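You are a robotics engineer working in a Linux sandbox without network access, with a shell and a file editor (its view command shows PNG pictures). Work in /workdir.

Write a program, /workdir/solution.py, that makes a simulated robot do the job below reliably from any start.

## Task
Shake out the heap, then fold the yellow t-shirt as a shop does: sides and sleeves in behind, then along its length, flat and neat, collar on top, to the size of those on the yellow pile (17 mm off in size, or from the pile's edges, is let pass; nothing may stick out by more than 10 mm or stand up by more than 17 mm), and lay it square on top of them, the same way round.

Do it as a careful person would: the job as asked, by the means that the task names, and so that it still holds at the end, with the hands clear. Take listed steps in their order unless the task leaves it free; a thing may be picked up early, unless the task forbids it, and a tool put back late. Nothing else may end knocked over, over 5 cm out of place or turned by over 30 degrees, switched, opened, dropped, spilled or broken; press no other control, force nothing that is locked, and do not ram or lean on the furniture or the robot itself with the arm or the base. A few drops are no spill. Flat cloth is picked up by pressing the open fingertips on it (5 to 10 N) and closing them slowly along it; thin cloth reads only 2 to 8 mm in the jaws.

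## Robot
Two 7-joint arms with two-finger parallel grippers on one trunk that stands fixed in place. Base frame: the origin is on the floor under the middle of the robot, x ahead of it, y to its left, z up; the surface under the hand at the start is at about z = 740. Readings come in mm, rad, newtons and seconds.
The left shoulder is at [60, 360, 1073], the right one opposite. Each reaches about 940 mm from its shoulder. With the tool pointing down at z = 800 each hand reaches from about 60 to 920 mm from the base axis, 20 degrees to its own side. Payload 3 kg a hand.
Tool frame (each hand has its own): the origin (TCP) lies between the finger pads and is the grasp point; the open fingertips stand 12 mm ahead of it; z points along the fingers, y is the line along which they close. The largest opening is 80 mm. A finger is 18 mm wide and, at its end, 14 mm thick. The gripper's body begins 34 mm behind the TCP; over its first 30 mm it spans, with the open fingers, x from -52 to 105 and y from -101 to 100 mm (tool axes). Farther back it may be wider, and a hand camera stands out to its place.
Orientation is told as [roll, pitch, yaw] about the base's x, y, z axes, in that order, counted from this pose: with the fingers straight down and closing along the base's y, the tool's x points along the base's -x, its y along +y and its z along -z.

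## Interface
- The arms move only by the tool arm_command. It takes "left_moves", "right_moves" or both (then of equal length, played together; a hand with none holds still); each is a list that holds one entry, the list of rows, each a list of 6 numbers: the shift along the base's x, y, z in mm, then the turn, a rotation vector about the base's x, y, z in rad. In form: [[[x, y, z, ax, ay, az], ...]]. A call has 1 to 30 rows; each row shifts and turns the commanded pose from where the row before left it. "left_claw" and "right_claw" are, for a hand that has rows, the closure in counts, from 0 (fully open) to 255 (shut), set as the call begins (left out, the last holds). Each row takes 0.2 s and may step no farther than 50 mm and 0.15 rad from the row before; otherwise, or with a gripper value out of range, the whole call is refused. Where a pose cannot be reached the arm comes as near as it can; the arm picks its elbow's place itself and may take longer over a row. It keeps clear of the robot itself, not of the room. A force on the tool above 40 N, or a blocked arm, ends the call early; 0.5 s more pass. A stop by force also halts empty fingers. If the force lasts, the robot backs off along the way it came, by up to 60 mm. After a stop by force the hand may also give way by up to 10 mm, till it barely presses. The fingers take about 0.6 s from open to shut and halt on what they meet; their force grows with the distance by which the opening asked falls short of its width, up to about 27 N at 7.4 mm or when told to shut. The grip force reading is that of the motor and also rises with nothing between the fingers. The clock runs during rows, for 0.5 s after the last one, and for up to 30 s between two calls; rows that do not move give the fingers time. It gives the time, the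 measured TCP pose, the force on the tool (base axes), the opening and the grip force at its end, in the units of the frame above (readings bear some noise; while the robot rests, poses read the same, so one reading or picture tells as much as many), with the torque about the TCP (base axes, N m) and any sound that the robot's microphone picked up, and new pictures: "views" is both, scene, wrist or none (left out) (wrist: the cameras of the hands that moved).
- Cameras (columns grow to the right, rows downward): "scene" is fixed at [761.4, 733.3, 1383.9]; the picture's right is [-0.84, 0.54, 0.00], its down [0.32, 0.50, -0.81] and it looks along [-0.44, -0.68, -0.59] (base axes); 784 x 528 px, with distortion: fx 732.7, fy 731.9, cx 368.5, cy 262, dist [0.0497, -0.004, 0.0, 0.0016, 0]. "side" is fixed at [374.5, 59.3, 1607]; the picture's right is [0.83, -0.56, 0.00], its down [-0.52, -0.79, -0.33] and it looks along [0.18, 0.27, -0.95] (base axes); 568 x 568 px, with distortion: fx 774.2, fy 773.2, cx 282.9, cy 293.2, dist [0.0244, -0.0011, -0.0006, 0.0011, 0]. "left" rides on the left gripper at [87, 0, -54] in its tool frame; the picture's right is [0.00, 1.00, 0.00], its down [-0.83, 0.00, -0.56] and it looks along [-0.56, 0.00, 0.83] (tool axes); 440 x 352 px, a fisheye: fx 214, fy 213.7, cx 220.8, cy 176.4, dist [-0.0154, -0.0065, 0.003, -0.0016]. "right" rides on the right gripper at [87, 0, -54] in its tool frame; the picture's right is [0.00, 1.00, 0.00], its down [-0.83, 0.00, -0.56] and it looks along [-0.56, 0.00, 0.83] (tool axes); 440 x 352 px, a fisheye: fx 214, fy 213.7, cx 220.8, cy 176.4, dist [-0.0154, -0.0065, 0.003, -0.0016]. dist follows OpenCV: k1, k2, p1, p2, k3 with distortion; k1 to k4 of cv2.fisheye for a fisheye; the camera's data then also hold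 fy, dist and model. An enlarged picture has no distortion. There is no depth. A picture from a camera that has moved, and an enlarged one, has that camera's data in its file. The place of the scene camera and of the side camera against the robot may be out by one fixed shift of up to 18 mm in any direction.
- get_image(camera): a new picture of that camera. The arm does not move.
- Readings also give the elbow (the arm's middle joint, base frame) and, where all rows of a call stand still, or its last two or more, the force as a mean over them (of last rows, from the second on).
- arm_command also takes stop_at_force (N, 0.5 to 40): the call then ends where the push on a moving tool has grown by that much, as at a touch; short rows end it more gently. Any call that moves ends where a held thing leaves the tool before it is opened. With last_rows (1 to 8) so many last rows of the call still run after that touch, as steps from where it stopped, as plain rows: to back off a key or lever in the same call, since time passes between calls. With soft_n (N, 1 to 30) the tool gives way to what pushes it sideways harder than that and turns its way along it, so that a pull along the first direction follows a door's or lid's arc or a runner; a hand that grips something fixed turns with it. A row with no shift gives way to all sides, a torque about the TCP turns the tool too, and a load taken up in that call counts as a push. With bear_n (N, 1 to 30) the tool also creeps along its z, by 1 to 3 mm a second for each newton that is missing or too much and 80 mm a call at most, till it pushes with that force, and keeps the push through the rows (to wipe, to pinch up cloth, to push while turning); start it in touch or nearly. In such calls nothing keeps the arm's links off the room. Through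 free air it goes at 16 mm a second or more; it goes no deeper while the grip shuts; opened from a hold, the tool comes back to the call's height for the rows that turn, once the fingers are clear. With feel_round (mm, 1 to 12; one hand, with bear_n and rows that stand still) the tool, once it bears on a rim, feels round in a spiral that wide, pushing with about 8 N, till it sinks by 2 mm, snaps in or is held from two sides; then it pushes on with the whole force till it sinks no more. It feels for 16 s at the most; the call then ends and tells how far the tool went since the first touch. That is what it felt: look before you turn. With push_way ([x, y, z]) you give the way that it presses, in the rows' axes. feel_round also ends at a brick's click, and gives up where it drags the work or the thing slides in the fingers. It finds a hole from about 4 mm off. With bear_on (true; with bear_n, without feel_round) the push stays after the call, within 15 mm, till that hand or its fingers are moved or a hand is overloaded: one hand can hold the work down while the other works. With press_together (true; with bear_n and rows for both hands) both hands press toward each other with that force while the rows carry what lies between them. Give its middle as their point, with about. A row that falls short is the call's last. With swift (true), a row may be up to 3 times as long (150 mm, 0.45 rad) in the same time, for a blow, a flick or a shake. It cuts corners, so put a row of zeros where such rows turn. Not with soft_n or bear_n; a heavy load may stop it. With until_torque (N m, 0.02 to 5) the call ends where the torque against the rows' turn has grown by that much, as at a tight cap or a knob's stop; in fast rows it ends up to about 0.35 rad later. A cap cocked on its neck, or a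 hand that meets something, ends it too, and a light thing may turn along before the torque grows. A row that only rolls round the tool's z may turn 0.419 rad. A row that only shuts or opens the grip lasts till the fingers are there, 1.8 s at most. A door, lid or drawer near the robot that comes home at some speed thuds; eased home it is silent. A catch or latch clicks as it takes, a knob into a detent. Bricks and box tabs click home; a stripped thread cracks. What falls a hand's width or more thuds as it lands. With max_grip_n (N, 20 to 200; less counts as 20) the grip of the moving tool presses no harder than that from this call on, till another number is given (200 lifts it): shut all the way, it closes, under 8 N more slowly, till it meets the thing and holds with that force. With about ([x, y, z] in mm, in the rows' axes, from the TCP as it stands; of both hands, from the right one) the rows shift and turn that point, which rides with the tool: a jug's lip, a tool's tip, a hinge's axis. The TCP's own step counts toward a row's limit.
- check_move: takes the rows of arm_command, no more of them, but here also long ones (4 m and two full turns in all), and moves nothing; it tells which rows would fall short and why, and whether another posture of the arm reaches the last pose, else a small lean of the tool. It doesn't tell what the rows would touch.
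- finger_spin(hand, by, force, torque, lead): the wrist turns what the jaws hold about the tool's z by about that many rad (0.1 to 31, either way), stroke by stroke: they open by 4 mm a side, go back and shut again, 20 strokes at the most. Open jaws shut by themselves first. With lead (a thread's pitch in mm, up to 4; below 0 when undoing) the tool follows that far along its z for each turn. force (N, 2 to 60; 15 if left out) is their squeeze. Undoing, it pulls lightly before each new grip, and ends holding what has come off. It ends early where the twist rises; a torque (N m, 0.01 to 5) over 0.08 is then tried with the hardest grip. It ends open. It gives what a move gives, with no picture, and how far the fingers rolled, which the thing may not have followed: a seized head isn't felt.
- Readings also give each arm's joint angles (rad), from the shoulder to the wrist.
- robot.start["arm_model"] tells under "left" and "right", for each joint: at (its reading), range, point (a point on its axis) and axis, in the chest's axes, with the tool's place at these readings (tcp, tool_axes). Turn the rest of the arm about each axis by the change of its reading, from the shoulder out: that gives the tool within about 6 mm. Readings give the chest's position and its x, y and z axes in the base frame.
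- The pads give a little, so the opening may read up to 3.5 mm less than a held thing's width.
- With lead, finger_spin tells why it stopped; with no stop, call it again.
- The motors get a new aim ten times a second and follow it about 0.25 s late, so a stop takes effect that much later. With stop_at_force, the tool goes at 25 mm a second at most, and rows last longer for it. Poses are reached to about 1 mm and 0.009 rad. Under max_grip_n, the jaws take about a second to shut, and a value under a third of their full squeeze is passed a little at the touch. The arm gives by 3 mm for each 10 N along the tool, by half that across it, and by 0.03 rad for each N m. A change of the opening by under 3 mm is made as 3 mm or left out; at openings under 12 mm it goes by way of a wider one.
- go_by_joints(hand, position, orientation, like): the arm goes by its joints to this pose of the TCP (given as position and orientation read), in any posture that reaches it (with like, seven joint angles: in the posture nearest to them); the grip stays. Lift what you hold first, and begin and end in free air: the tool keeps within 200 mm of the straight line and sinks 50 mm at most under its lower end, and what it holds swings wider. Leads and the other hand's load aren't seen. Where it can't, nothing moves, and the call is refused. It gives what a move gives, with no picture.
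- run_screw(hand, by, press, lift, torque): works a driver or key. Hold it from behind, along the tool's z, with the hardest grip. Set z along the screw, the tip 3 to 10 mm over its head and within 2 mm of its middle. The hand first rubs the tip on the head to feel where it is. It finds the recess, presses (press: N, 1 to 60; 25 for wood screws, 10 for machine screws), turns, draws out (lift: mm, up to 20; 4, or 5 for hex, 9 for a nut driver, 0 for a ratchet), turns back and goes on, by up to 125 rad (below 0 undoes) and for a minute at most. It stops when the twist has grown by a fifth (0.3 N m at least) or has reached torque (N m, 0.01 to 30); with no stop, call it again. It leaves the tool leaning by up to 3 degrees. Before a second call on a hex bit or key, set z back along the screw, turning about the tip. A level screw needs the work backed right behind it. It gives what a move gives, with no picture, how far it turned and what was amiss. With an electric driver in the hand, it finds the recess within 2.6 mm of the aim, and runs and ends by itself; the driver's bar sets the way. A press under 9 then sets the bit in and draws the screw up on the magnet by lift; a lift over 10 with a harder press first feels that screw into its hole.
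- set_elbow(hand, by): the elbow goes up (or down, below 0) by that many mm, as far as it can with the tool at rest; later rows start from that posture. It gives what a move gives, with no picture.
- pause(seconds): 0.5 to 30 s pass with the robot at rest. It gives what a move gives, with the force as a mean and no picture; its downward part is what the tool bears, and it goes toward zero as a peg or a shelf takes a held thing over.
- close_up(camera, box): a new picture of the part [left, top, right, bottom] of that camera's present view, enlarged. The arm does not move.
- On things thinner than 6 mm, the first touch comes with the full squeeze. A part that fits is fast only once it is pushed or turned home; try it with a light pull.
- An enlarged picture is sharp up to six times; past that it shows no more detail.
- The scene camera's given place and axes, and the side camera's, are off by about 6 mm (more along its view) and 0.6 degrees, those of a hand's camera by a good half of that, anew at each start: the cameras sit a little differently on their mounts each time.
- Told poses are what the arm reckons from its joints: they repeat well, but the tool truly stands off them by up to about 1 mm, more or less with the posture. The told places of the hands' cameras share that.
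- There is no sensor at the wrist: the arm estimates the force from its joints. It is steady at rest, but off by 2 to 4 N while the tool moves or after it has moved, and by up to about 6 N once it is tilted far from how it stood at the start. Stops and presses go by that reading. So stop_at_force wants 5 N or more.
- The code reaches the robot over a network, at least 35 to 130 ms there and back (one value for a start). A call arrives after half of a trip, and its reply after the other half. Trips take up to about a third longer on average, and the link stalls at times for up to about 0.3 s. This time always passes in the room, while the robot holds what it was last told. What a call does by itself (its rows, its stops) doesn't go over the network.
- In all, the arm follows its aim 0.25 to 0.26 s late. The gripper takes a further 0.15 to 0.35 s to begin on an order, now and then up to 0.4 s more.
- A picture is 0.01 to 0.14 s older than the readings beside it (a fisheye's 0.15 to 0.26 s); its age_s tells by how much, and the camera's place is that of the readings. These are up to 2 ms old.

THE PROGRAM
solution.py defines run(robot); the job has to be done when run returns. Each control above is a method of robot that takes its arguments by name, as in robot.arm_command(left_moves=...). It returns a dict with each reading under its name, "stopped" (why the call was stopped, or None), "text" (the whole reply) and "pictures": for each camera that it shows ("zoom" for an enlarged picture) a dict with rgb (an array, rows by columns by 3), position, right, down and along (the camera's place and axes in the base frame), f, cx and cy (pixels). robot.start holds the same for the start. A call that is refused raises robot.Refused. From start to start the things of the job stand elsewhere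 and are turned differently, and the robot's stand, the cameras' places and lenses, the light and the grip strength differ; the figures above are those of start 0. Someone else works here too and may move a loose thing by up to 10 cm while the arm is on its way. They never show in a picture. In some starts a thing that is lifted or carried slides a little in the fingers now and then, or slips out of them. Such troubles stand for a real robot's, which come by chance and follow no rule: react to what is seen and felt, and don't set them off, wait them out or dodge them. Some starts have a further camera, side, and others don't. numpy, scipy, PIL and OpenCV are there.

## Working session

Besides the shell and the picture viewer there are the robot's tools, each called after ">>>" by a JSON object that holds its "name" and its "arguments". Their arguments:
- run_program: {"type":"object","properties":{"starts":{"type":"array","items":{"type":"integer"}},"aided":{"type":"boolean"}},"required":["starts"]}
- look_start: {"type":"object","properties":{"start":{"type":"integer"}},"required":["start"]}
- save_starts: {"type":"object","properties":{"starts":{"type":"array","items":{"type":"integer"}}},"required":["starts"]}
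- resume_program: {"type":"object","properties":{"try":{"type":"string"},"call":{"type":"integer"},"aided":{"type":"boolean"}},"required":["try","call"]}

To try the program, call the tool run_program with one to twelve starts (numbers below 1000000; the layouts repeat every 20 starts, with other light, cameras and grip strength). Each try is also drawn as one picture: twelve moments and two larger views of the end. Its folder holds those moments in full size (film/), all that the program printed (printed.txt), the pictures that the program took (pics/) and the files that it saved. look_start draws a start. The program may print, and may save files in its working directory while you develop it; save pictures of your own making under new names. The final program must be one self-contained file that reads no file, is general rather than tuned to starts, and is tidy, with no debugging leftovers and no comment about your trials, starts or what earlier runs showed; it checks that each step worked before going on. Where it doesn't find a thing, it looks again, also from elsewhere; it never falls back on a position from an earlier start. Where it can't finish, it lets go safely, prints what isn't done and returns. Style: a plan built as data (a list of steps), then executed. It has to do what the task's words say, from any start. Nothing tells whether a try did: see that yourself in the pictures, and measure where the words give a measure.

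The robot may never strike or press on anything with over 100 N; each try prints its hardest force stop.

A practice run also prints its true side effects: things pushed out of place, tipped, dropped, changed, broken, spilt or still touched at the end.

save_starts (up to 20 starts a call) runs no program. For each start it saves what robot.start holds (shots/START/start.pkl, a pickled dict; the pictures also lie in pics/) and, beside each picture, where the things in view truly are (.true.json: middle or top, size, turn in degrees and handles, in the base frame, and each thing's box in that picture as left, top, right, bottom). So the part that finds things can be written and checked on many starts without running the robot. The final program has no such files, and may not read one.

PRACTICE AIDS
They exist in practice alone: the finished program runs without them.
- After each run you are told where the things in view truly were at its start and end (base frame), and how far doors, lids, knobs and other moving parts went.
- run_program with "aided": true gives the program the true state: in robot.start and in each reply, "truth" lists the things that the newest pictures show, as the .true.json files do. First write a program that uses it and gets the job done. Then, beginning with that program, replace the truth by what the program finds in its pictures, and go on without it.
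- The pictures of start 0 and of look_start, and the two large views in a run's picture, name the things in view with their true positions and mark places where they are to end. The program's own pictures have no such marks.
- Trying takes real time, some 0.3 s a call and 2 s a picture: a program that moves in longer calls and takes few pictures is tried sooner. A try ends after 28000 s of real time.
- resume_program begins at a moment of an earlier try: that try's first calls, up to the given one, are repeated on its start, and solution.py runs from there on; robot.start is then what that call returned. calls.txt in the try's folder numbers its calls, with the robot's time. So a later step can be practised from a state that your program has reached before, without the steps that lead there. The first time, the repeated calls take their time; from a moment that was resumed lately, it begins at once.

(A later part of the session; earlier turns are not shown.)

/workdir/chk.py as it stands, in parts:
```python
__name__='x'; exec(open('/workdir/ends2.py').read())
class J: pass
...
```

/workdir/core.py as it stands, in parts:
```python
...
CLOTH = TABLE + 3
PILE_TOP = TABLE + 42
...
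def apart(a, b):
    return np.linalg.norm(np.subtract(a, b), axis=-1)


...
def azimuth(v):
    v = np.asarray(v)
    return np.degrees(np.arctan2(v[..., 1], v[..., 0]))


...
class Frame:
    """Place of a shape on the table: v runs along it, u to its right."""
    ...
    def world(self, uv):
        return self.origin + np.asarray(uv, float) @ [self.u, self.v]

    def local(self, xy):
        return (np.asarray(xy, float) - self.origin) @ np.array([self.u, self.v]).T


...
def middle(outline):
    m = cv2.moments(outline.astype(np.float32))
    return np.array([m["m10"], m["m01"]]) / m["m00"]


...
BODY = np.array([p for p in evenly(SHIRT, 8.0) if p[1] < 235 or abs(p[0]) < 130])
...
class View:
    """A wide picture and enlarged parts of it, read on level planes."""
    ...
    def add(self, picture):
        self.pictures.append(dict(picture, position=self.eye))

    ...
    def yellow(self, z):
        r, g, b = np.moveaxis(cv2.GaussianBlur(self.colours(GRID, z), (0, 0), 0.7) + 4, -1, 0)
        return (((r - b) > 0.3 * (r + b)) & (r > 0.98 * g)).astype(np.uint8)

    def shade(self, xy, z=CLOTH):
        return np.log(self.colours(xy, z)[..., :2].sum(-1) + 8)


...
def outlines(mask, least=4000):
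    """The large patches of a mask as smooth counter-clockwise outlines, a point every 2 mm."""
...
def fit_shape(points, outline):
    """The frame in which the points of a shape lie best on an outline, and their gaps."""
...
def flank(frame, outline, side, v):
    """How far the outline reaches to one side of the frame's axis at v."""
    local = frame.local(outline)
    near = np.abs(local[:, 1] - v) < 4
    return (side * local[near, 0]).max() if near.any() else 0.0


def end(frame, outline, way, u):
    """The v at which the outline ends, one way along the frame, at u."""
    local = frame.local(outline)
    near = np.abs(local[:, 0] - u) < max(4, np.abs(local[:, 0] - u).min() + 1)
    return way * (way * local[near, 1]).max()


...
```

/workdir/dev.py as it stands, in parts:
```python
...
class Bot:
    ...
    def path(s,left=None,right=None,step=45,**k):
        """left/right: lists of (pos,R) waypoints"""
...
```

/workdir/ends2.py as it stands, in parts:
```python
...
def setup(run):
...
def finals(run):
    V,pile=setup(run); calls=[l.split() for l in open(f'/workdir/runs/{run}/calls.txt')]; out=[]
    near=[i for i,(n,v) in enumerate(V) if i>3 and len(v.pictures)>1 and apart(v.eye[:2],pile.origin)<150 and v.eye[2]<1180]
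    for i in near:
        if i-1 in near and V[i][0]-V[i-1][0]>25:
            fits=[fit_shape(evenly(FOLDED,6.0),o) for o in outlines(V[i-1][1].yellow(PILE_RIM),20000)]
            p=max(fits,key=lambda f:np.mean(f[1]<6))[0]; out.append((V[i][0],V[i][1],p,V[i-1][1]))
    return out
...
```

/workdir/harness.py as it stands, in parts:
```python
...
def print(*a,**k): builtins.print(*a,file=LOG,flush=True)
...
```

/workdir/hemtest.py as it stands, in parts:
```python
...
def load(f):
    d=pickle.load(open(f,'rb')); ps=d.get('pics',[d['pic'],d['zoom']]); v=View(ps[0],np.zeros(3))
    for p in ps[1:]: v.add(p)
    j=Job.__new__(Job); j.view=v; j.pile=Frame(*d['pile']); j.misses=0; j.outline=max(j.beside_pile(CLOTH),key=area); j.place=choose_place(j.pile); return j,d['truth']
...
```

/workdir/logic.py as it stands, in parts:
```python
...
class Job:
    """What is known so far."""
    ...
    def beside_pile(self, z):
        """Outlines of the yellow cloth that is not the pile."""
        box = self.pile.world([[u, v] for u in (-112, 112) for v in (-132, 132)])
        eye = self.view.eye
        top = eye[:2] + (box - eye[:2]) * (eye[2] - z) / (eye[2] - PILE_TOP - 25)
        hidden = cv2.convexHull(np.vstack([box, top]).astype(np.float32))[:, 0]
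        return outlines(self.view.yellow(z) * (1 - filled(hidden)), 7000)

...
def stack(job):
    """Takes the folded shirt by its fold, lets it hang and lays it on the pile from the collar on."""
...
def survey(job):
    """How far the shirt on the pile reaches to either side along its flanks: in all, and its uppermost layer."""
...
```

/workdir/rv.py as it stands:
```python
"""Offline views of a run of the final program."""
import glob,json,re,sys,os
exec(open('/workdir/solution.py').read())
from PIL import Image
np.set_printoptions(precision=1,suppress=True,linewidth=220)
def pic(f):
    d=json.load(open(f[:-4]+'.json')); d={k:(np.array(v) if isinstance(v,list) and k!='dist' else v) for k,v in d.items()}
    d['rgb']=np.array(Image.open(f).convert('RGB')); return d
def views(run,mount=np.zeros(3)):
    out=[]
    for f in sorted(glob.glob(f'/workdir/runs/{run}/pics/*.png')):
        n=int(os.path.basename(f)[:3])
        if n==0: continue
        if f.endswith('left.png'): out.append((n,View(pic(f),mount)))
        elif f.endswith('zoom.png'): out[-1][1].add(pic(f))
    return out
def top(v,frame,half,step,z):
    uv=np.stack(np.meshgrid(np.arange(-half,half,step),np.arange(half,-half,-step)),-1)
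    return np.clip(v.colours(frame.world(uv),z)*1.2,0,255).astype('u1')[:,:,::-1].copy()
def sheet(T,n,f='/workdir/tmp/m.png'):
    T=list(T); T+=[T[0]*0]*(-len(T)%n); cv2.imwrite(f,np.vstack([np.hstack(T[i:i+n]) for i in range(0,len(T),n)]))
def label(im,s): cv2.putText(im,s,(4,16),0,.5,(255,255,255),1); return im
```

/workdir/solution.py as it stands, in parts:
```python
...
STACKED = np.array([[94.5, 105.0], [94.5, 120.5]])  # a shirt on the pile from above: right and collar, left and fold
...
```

View /workdir/tmp/m.png

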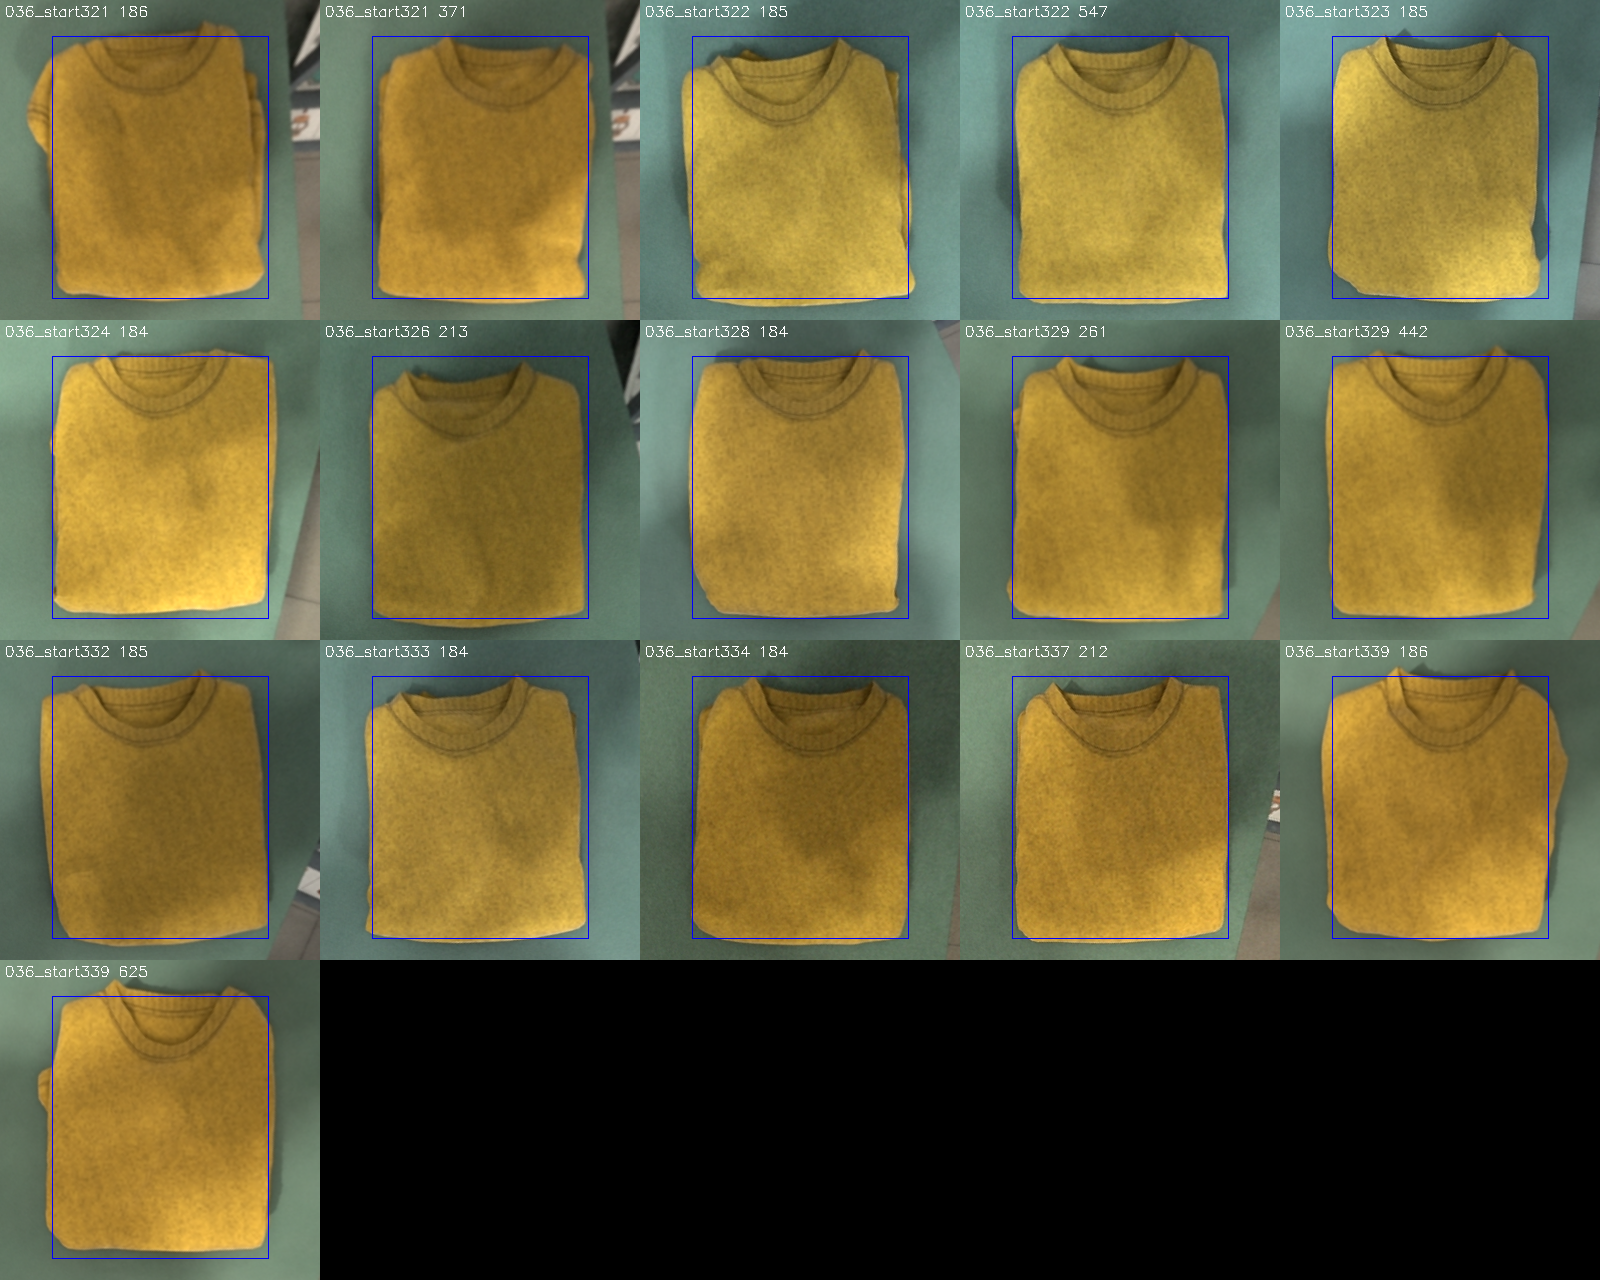

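```bash
cd /workdir; sed -i 's/sorted(glob.glob(f.\/workdir\/runs\/{run}\/pics\/\*.png.))/sorted(glob.glob(f"\/workdir\/runs\/{run}\/pics\/*.png"),key=lambda f:int(os.path.basename(f).split("_")[0]))/; s/n=int(os.path.basename(f)\[:3\])/n=int(os.path.basename(f).split("_")[0])/' rv.py; python3 - <<'E'
exec(open('/workdir/rv.py').read())
V=views('036_start339'); T=[]
for n,v in V:
    if v.eye[2]>1130 and n>12 and len(v.pictures)>1 and v.eye[1]>200:
        T.append(label(top(v,Frame((530,400),(1,0)),340,4.25,743),str(n)))
print(len(T)); sheet(T,10)
E
```

```text
69
```

View /workdir/tmp/m.png

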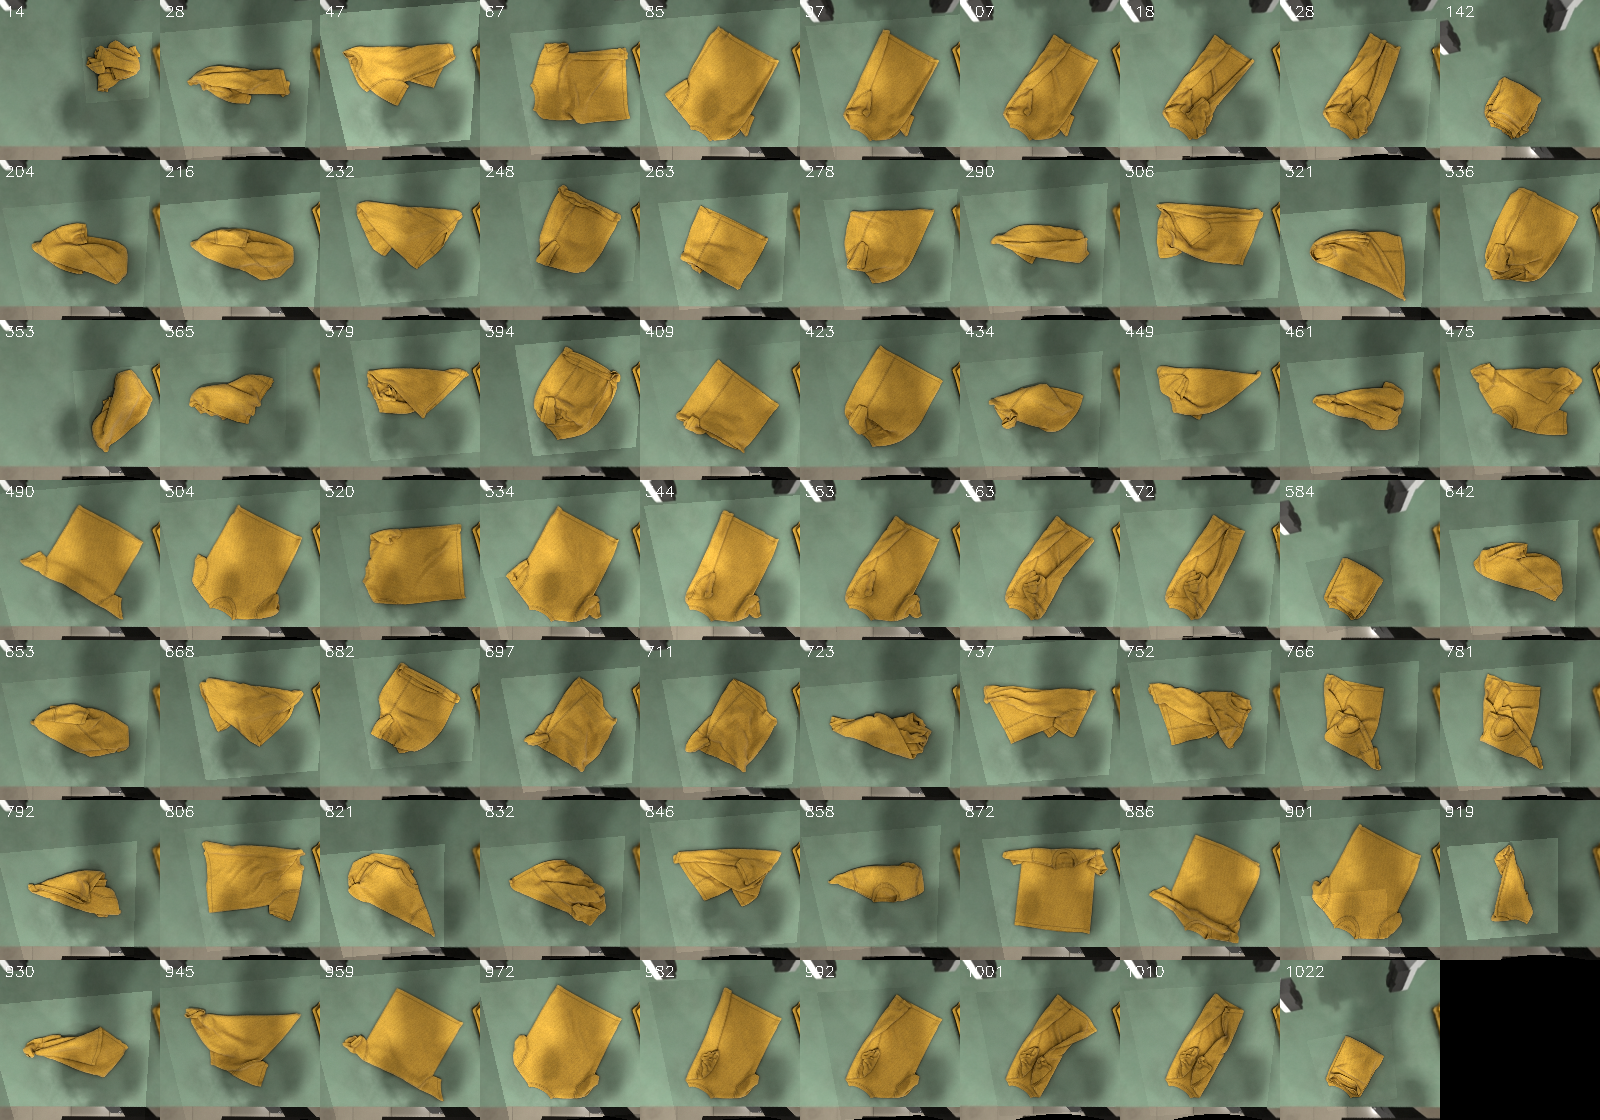

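```bash
cd /workdir; cat > att.py <<'E'
__name__='x'; exec(open('/workdir/ends2.py').read())
import pickle
class J: pass
A=[]
for run in sorted(glob.glob('/workdir/runs/03[56]_*')):
    run=os.path.basename(run); V,pile=setup(run); ns=[n for n,_ in V]
    for n,v,p,v0 in finals(run):
        j=J(); j.pile=p; j.view=v; j.look=j.enlarge=lambda *a:0
        seen,tp=survey(j); local=p.local(j.outline); outer=np.array([local.max(0),-local.min(0)])-STACKED; inner=np.median(tp,axis=1)-STACKED[:,0]
        out=max((outer[:, 0] - inner).max(), ((seen - tp + 3) * (seen > 93)).max())
        i=ns.index(n); k=max(q for q in range(i) if len(V[q][1].pictures)==3)
        seq=[V[q] for q in range(k,i-1)]; O=[]
        for m,w in seq:
            j.view=w; O.append(max(Job.beside_pile(j,CLOTH),key=area))
        fr,g=fit_shape(BODY,O[0])
        A.append(dict(run=run,n=n,out=out,outer=outer,inner=inner,seq=[w.pictures for _,w in seq],O=O,fr=(fr.origin,fr.v),gaps=g,end=v.pictures,pile=(p.origin,p.v)))
pickle.dump(A,open('/workdir/tmp/att.pkl','wb')); print(len(A))
E
python3 att.py; cat > att2.py <<'E'
exec(open('/workdir/rv.py').read())
import pickle
A=sorted(pickle.load(open('/workdir/tmp/att.pkl','rb')),key=lambda a:-a['out'])
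def mk(ps):
    v=View(ps[0],np.zeros(3))
    for p in ps[1:]: v.add(p)
    return v
if __name__=='__main__':
  T=[]
  for a in A[int(sys.argv[1]):int(sys.argv[2])]:
    F=Frame(*a['fr']); C=Frame(F.world([0,220]),F.v); S=a['seq']
    ims=[label(top(mk(S[0]),C,260,2,743),f"{a['run'][9:]} {a['n']} out {a['out']:.0f}"),top(mk(S[-2]),C,260,2,743)[:,60:200],top(mk(S[-1]),Frame(F.world([0,320]),F.v),195,1.5,752)[:,40:220],top(mk(a['end']),Frame(*a['pile']),195,1.5,792)[:,40:220]]
    T.append(np.hstack(ims))
  sheet(T,2)
E
python3 att2.py 0 12
```

```text
32
```

View /workdir/tmp/m.png

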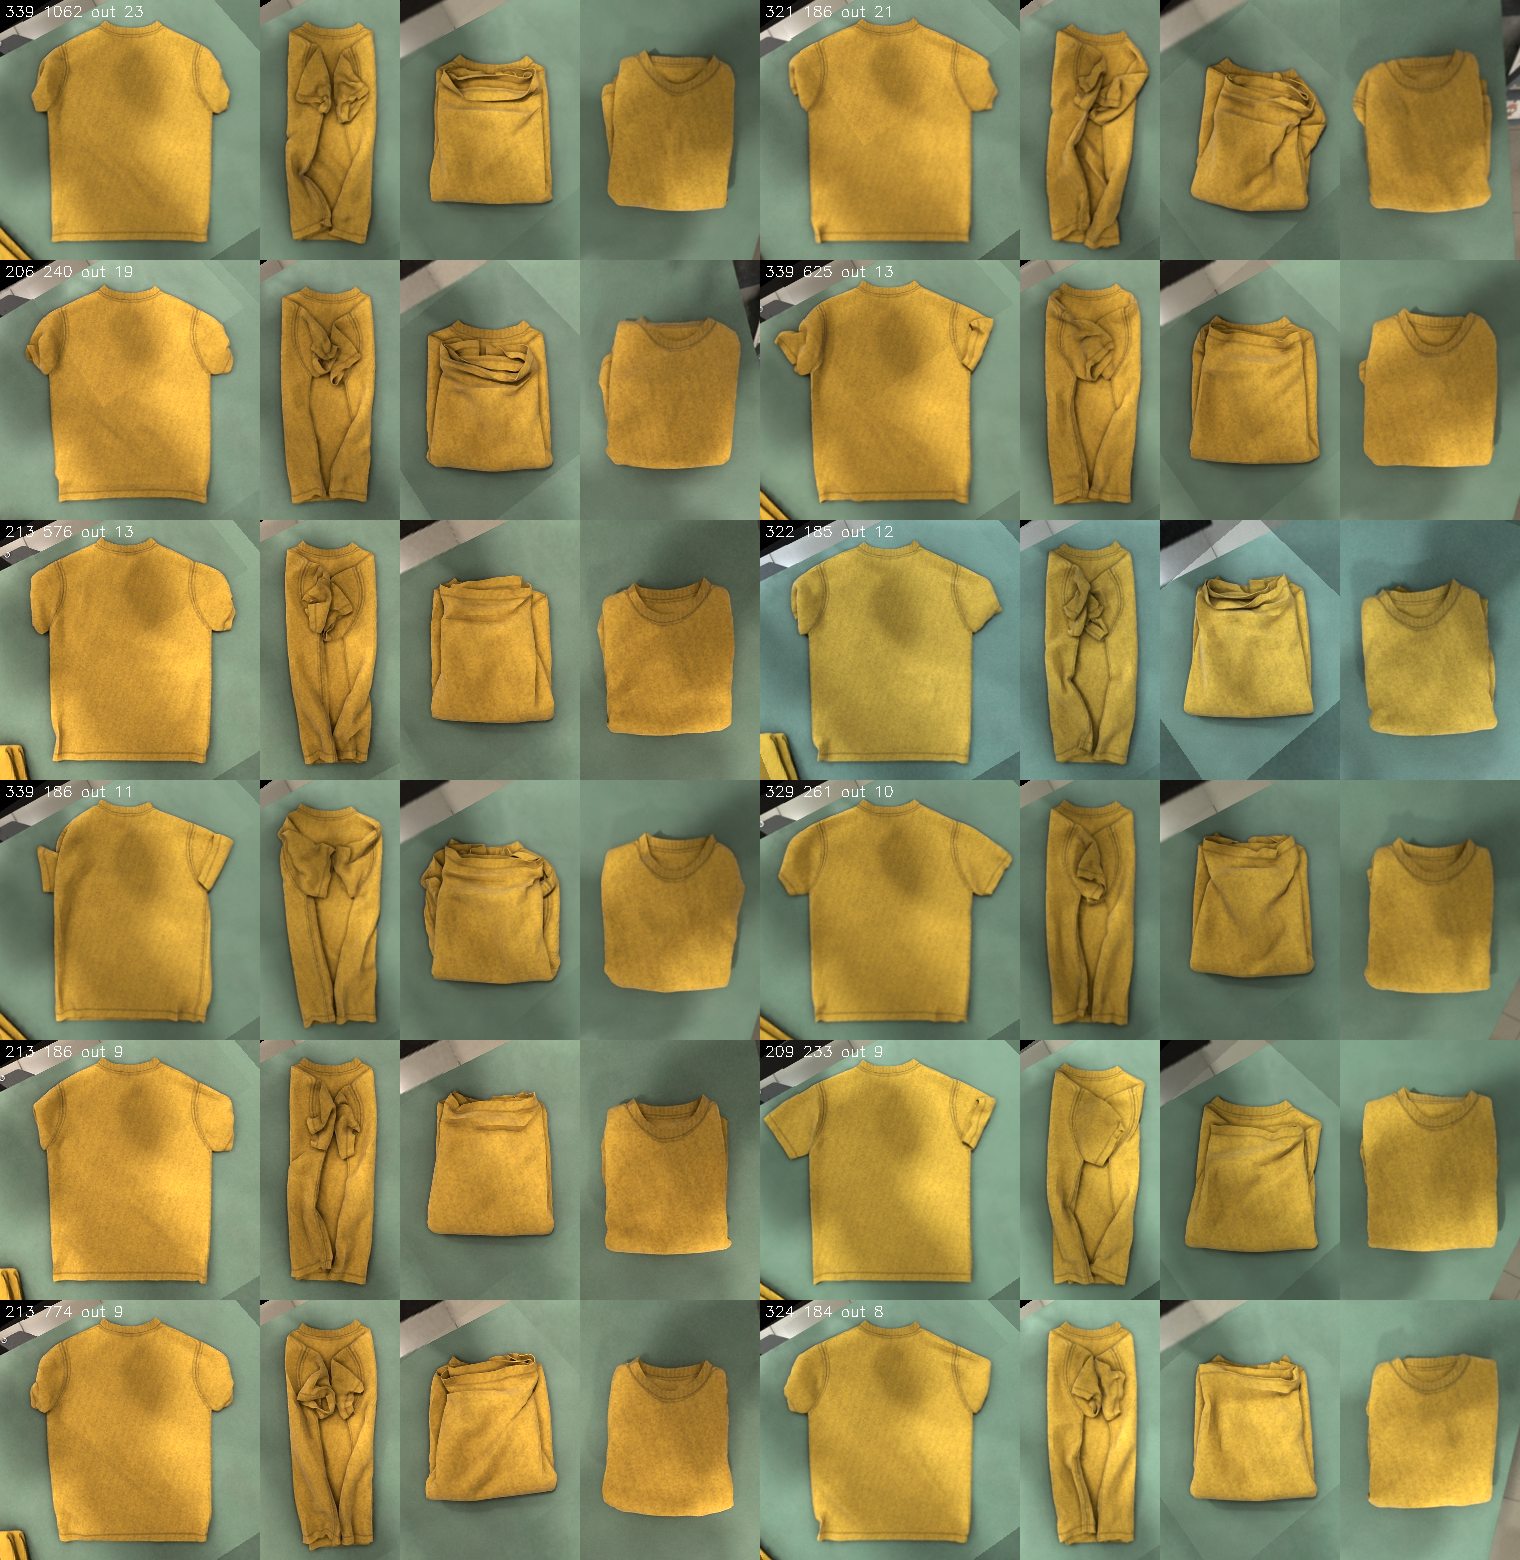

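```bash
cd /workdir; python3 - <<'E'
exec(open('/workdir/rv.py').read())
import pickle
R=[]
for d in sorted(glob.glob('/workdir/runs/03[0-4]_start*')+glob.glob('/workdir/runs/02[89]_start*')):
    pk=sorted(glob.glob(d+'/snap_*packet.pkl')); E=sorted(glob.glob(d+'/snap_*end.pkl'))
    if not pk or not E: continue
    c=pickle.load(open(pk[0],'rb')); 
    if not c['truth']: continue
    v=View(c['pics'][0],np.zeros(3)); [v.add(p) for p in c['pics'][1:]]
    o=min(outlines(v.yellow(752)),key=lambda o:apart(middle(o),c['truth']['centre'][:2]))
    F=Frame(middle(o),c['shirt'][1]); pl=np.arange(-80,70,10); sh=np.median([flank(F,o,1,x)-flank(F,o,-1,x) for x in pl])/2; F=Frame(F.world([sh,0]),F.v)
    def pts(t): return np.vstack([np.array(t['own_corners'])[:,:2],t['neck'][:2],t['centre'][:2]])
    a=F.local(pts(c['truth']))*[-1,1]; s=d[14:].ljust(13); row=[]
    for e in (E[0],E[-1]):
        e=pickle.load(open(e,'rb')); P=Frame(*e['pile']); b=P.local(pts(e['truth'])); du=(b-a)[:,0]
        row+=[du[:2].mean(),du[4],du[5],du[:2].mean()-du[4]]
    R.append(row+[azimuth(P.v),P.origin[0]]); print(s,'hem,neck,mid,rel',np.array(row[:4]),'after',np.array(row[4:]),'pile',round(azimuth(P.v)),P.origin.round(), 'hem',a[:2,0].mean().round(),'neck',a[4,0].round())
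R=np.array(R); print(R.mean(0),R.std(0),np.median(R,0)); print(np.corrcoef(R.T)[3].round(2).tolist())
E
```

```text
031_start0    hem,neck,mid,rel [-14.4   8.3   6.8 -22.7] after [-14.4   8.3   6.8 -22.7] pile 31 [697.  15.] hem 4.0 neck -2.0
031_start1    hem,neck,mid,rel [  7.4  32.1   9.3 -24.7] after [  7.4  32.1   9.3 -24.7] pile -4 [660. -64.] hem -1.0 neck 3.0
031_start100  hem,neck,mid,rel [ 2.8  4.4  3.7 -1.5] after [ 2.8  4.4  3.7 -1.5] pile 30 [697.  19.] hem 10.0 neck 6.0
031_start11   hem,neck,mid,rel [-3.3 -8.3 -1.1  5. ] after [-3.3 -8.3 -1.1  5. ] pile 7 [706. -44.] hem 8.0 neck 5.0
031_start12   hem,neck,mid,rel [16.3 20.2  6.6 -3.9] after [16.3 20.2  6.6 -3.9] pile 24 [710. -32.] hem -9.0 neck 1.0
031_start13   hem,neck,mid,rel [52.1 51.1 21.7  1.1] after [52.1 51.1 21.7  1.1] pile -13 [651. -16.] hem -58.0 neck 6.0
031_start14   hem,neck,mid,rel [-15.7  -7.1  -4.4  -8.6] after [-15.7  -7.1  -4.4  -8.6] pile 7 [635. -37.] hem 27.0 neck -7.0
031_start18   hem,neck,mid,rel [ -8.9   4.    1.3 -13. ] after [ -8.9   4.    1.3 -13. ] pile -5 [697. -43.] hem 23.0 neck 10.0
031_start2    hem,neck,mid,rel [39.3 45.9 15.6 -6.6] after [39.3 45.9 15.6 -6.6] pile -9 [625.  39.] hem -28.0 neck 3.0
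031_start3    hem,neck,mid,rel [ -9.5 -18.1  -8.3   8.6] after [ -9.5 -18.1  -8.3   8.6] pile 7 [568. -46.] hem 8.0 neck 1.0
031_start4    hem,neck,mid,rel [ -6.6  13.6  -1.5 -20.1] after [ -6.6  13.6  -1.5 -20.1] pile 12 [571. -52.] hem 10.0 neck 6.0
033_start0    hem,neck,mid,rel [9.2 4.8 2.8 4.4] after [ -1.  -15.1  -0.2  14.1] pile 31 [697.  17.] hem -2.0 neck -1.0
033_start1    hem,neck,mid,rel [-32.4  -6.2  -6.5 -26.2] after [-25.3  10.   -1.8 -35.3] pile -4 [661. -65.] hem 18.0 neck 2.0
033_start100  hem,neck,mid,rel [-8.6 -0.7 -1.4 -7.9] after [-17.3 -12.5  -5.4  -4.9] pile 30 [697.  19.] hem 15.0 neck 5.0
033_start11   hem,neck,mid,rel [-14.5 -12.5  -6.7  -2. ] after [ 1.5 -3.8 -2.8  5.3] pile 7 [706. -44.] hem 9.0 neck -0.0
033_start12   hem,neck,mid,rel [ 39.1 -17.3  -1.3  56.4] after [51.5 -0.6 -4.1 52.2] pile 24 [711. -32.] hem -43.0 neck -0.0
033_start13   hem,neck,mid,rel [-3.3  2.6 -0.7 -5.9] after [ -9.5   5.5  -0.7 -15. ] pile -12 [652. -15.] hem 3.0 neck -6.0
033_start14   hem,neck,mid,rel [ -6.1   5.2   2.3 -11.2] after [-23.1  -8.3  -8.4 -14.8] pile 7 [635. -37.] hem -10.0 neck -4.0
033_start18   hem,neck,mid,rel [-1.5  6.6 -3.7 -8.1] after [-14.2   2.5  -5.4 -16.7] pile -5 [697. -43.] hem -3.0 neck -6.0
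033_start2    hem,neck,mid,rel [ -1.2  16.9   4.  -18.1] after [-20.3 -10.9  -6.6  -9.4] pile -9 [625.  39.] hem -23.0 neck -14.0
033_start3    hem,neck,mid,rel [-27.2 -12.6  -9.  -14.5] after [-12.3   1.2   1.9 -13.4] pile 6 [569. -45.] hem 8.0 neck 9.0
033_start4    hem,neck,mid,rel [15.8  1.4 -0.5 14.3] after [  3.3 -13.1  -3.1  16.4] pile 13 [571. -51.] hem -1.0 neck 13.0
033_start8    hem,neck,mid,rel [  2.6  27.7   5.3 -25.1] after [  7.1  20.1  -0.4 -12.9] pile -25 [586. -13.] hem -23.0 neck -7.0
034_start0    hem,neck,mid,rel [-38.4  -8.7  -6.3 -29.8] after [-41.  -11.4  -7.1 -29.6] pile 31 [698.  16.] hem 24.0 neck -8.0
034_start1    hem,neck,mid,rel [ 7.2 -2.3 -1.4  9.5] after [ 6.8 -2.5 -0.5  9.3] pile -4 [661. -64.] hem 5.0 neck 5.0
034_start100  hem,neck,mid,rel [ -7.6 -10.8   1.8   3.1] after [-6.3 -7.7  1.   1.4] pile 30 [697.  19.] hem 21.0 neck -2.0
034_start11   hem,neck,mid,rel [-5.9  0.1 -0.3 -6. ] after [-7.1  1.2 -0.4 -8.3] pile 7 [705. -43.] hem 3.0 neck 2.0
034_start12   hem,neck,mid,rel [-9.7 -7.   1.  -2.7] after [-10.9  -6.7  -0.3  -4.2] pile 24 [711. -33.] hem 14.0 neck 10.0
034_start13   hem,neck,mid,rel [-6.   2.5 -1.2 -8.5] after [-4.2  2.9 -0.2 -7.1] pile -12 [651. -15.] hem -6.0 neck -8.0
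034_start14   hem,neck,mid,rel [10.7 -4.6  5.7 15.4] after [13.5 -2.2  6.7 15.7] pile 7 [635. -36.] hem 23.0 neck 6.0
034_start18   hem,neck,mid,rel [-11.4   6.3  -1.5 -17.7] after [-11.    7.   -0.5 -18. ] pile -5 [696. -43.] hem -10.0 neck -6.0
034_start2    hem,neck,mid,rel [  1.1  12.1  12.1 -11. ] after [  2.7  13.1  13.1 -10.4] pile -9 [625.  39.] hem 14.0 neck -8.0
034_start3    hem,neck,mid,rel [3.  1.2 0.  1.8] after [ 3.8  3.8  0.  -0.1] pile 6 [569. -45.] hem -6.0 neck -3.0
034_start4    hem,neck,mid,rel [-11.1   2.3  -1.7 -13.3] after [-12.7  -0.8  -2.9 -12. ] pile 13 [571. -52.] hem 15.0 neck 14.0
034_start8    hem,neck,mid,rel [-36.1 -14.1  -4.8 -22. ] after [-36.9 -14.9  -5.7 -22. ] pile -25 [586. -13.] hem 40.0 neck -11.0
[ -2.1   4.    1.1  -6.   -3.    2.9   0.4  -5.9   6.2 652.3] [18.9 15.9  6.4 15.7 19.9 15.7  6.6 15.8 16.1 50.5] [ -5.9   2.3  -0.5  -7.9  -6.6   1.2  -0.5  -8.3   6.8 660.2]
[0.59, -0.28, 0.02, 1.0, 0.62, -0.18, -0.0, 0.96, 0.28, 0.15]
```

```bash
cd /workdir; python3 att2.py 12 26
```

```text
(no output)
```

View /workdir/tmp/m.png

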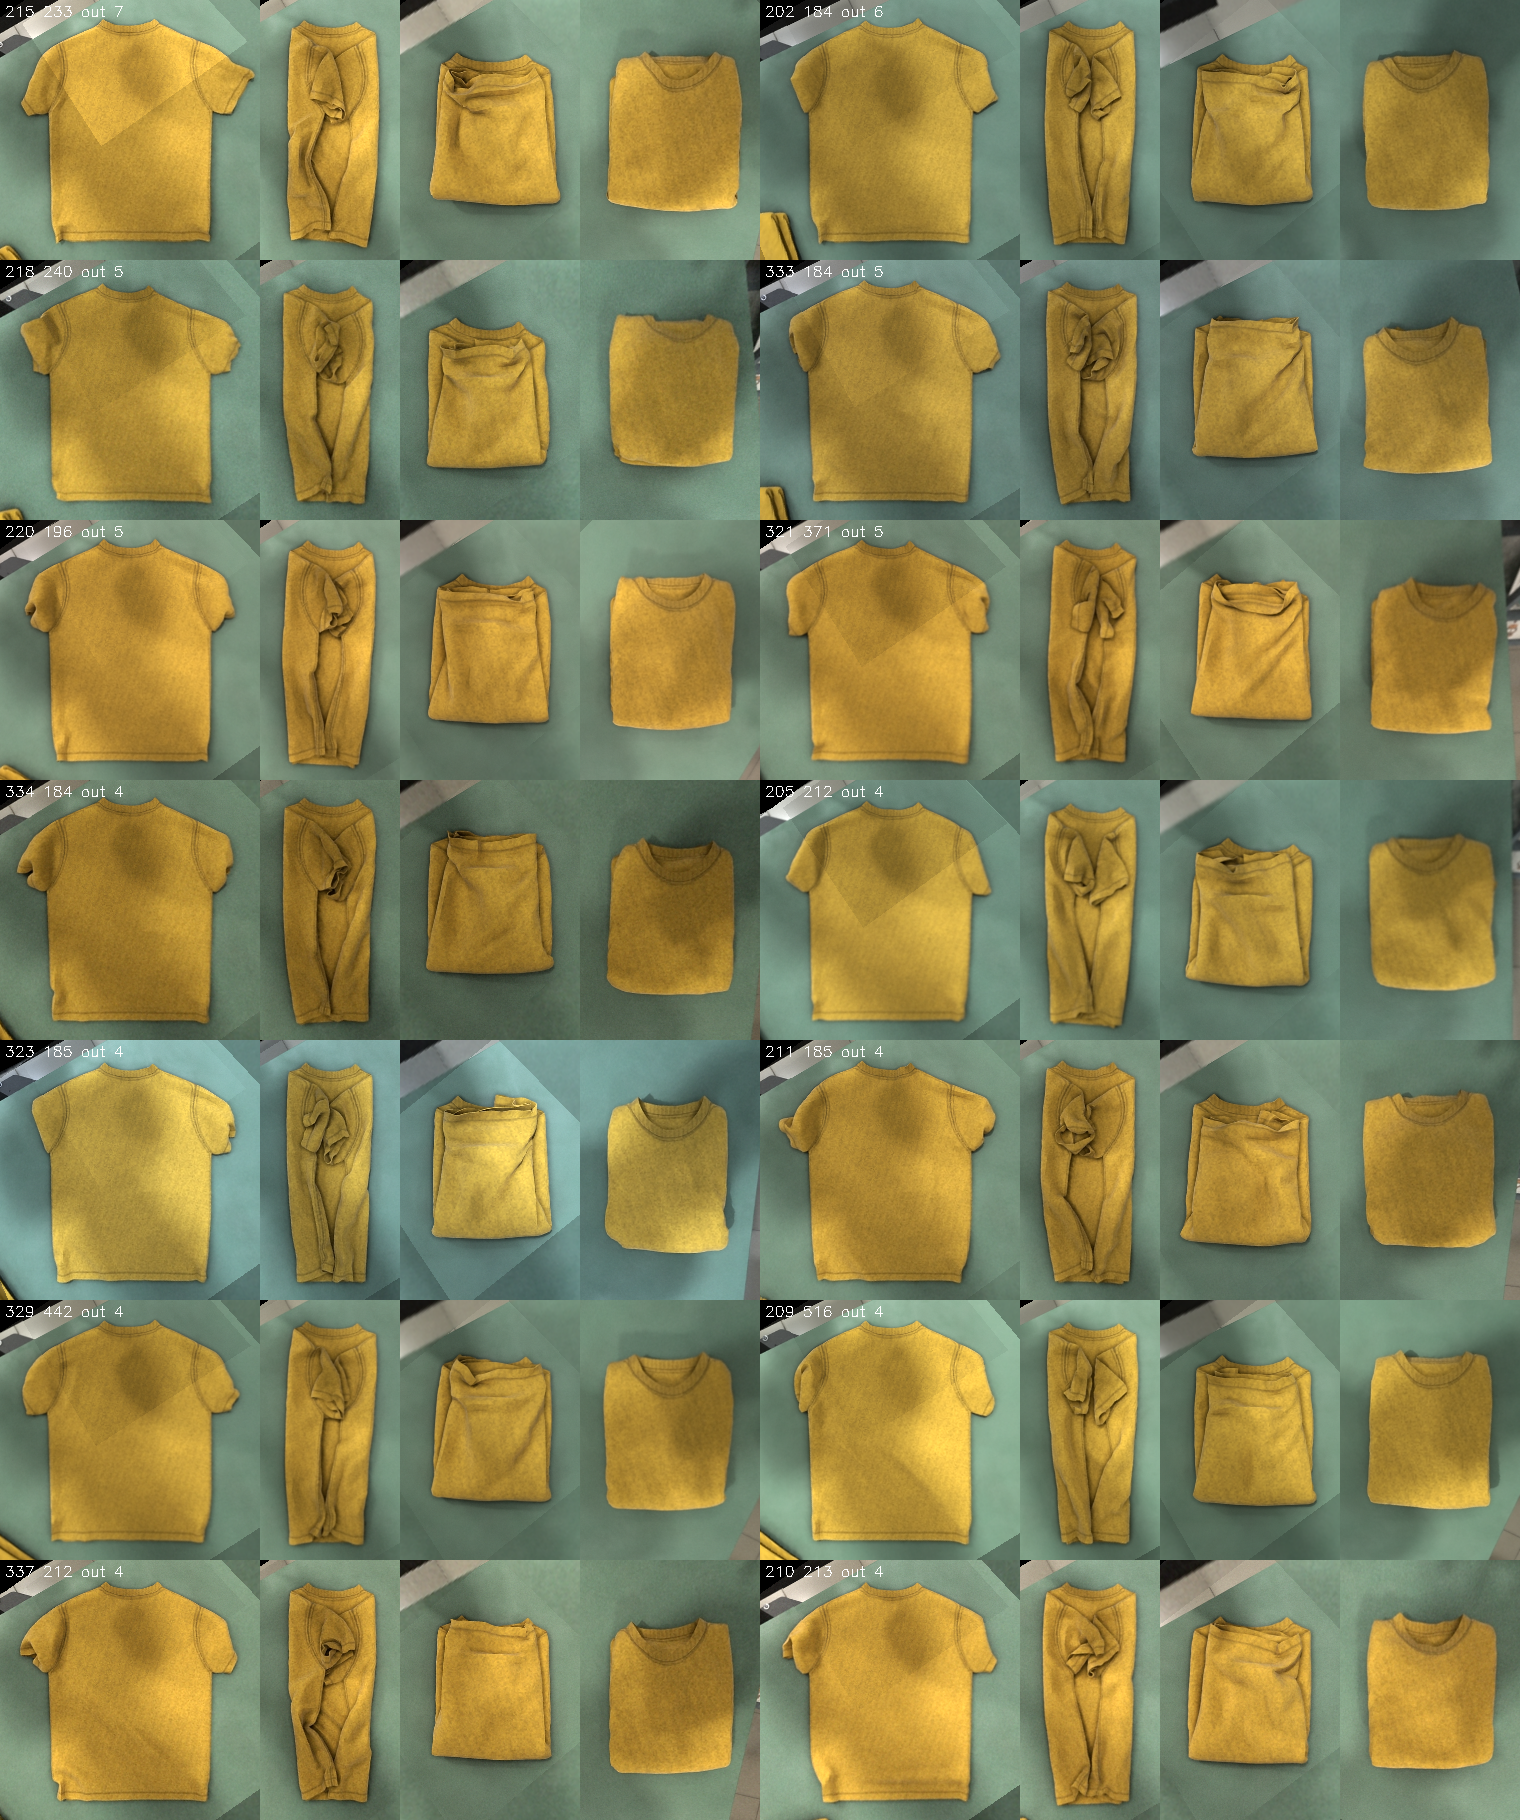

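```bash
cd /workdir; cat > hgt.py <<'E'
exec(open('/workdir/rv.py').read())
import pickle,time
def mk(ps):
    v=View(ps[0],np.zeros(3))
    for p in ps[1:]: v.add(p)
    return v
def relief(views,pile):
    xy=pile.world(np.stack(np.meshgrid(np.arange(-84,85,1.0),np.arange(-108,85,1.0)),-1))
    levels=np.arange(PILE_TOP,PILE_TOP+60,1.0); S=[]
    blur=lambda a,s: cv2.GaussianBlur(a,(0,0),s)
    for z in levels:
        a,b=(blur(s,0.8)-blur(s,3) for s in (v.shade(xy,z) for v in views))
        S.append(blur(a*b,6)/np.sqrt(blur(a*a,6)*blur(b*b,6)+1e-12))
    S=np.array(S)[:,::4,::4]
    return median_filter(levels[S.argmax(0)],3),S.max(0)
T=[];R=[]
for f in sorted(glob.glob('/workdir/runs/03[34]_*/st_*end.pkl')):
    c=pickle.load(open(f,'rb')); t=time.time(); H,Q=relief([mk(p) for p in c['views']],Frame(*c['frame'])); ok=Q>.6
    top_=np.percentile(H[ok],99); R.append(top_-c['truth']['top_z'])
    print(f[14:27],'true',c['truth']['top_z'],'max',H[ok].max(),'p99',top_,'med',np.median(H[ok]),'ok %.2f q %.2f'%(ok.mean(),np.median(Q)),'%.1fs'%(time.time()-t))
    im=cv2.applyColorMap(np.clip((H-785)*7,0,255).astype('u1'),cv2.COLORMAP_JET); im[~ok]=0; T.append(label(cv2.resize(im[::-1],None,fx=4,fy=4,interpolation=0),f[14:26].replace('_start',' ')))
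print(np.mean(R),np.std(R)); sheet(T,8)
E
python3 hgt.py
```

```text
033_start0/st true 809.0 max 815.0 p99 814.0 med 808.0 ok 0.96 q 0.90 1.3s
033_start1/st true 814.0 max 806.0 p99 806.0 med 795.0 ok 0.92 q 0.75 1.0s
033_start100/ true 813.0 max 825.0 p99 810.0 med 802.0 ok 0.98 q 0.88 1.0s
033_start11/s true 811.0 max 803.0 p99 801.0 med 791.0 ok 0.97 q 0.80 1.0s
033_start12/s true 815.0 max 841.0 p99 816.0 med 797.0 ok 0.92 q 0.78 1.0s
033_start13/s true 810.0 max 811.0 p99 809.0 med 803.0 ok 0.90 q 0.72 1.0s
033_start14/s true 809.0 max 803.0 p99 803.0 med 796.0 ok 0.98 q 0.85 1.0s
033_start18/s true 815.0 max 817.0 p99 817.0 med 807.0 ok 0.97 q 0.91 1.0s
033_start2/st true 813.0 max 826.0 p99 801.0 med 793.0 ok 0.98 q 0.91 1.0s
033_start3/st true 813.0 max 806.0 p99 806.0 med 796.0 ok 0.98 q 0.87 1.0s
033_start4/st true 812.0 max 806.0 p99 806.0 med 797.0 ok 0.98 q 0.83 0.8s
033_start8/st true 812.0 max 812.0 p99 811.0 med 803.0 ok 1.00 q 0.83 0.8s
034_start0/st true 815.0 max 826.0 p99 825.0 med 816.0 ok 1.00 q 0.91 1.0s
034_start1/st true 811.0 max 807.0 p99 806.0 med 799.0 ok 0.99 q 0.88 1.0s
034_start100/ true 813.0 max 812.0 p99 808.0 med 799.0 ok 0.99 q 0.83 1.0s
034_start11/s true 816.0 max 797.0 p99 796.0 med 788.0 ok 0.89 q 0.81 1.0s
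034_start12/s true 817.0 max 809.0 p99 808.0 med 799.0 ok 1.00 q 0.85 1.0s
034_start13/s true 815.0 max 824.0 p99 811.0 med 801.0 ok 0.74 q 0.65 1.0s
034_start14/s true 817.0 max 799.0 p99 798.0 med 786.0 ok 0.92 q 0.88 1.0s
034_start18/s true 813.0 max 814.0 p99 813.0 med 806.0 ok 0.96 q 0.79 1.1s
034_start2/st true 812.0 max 797.0 p99 796.0 med 788.0 ok 0.98 q 0.90 1.0s
034_start3/st true 816.0 max 802.0 p99 802.0 med 792.0 ok 0.99 q 0.85 1.1s
034_start4/st true 816.0 max 809.0 p99 809.0 med 799.0 ok 0.99 q 0.84 1.1s
034_start8/st true 814.0 max 815.0 p99 809.0 med 801.0 ok 0.99 q 0.82 0.9s
-5.833333333333333 7.033649282003065
```

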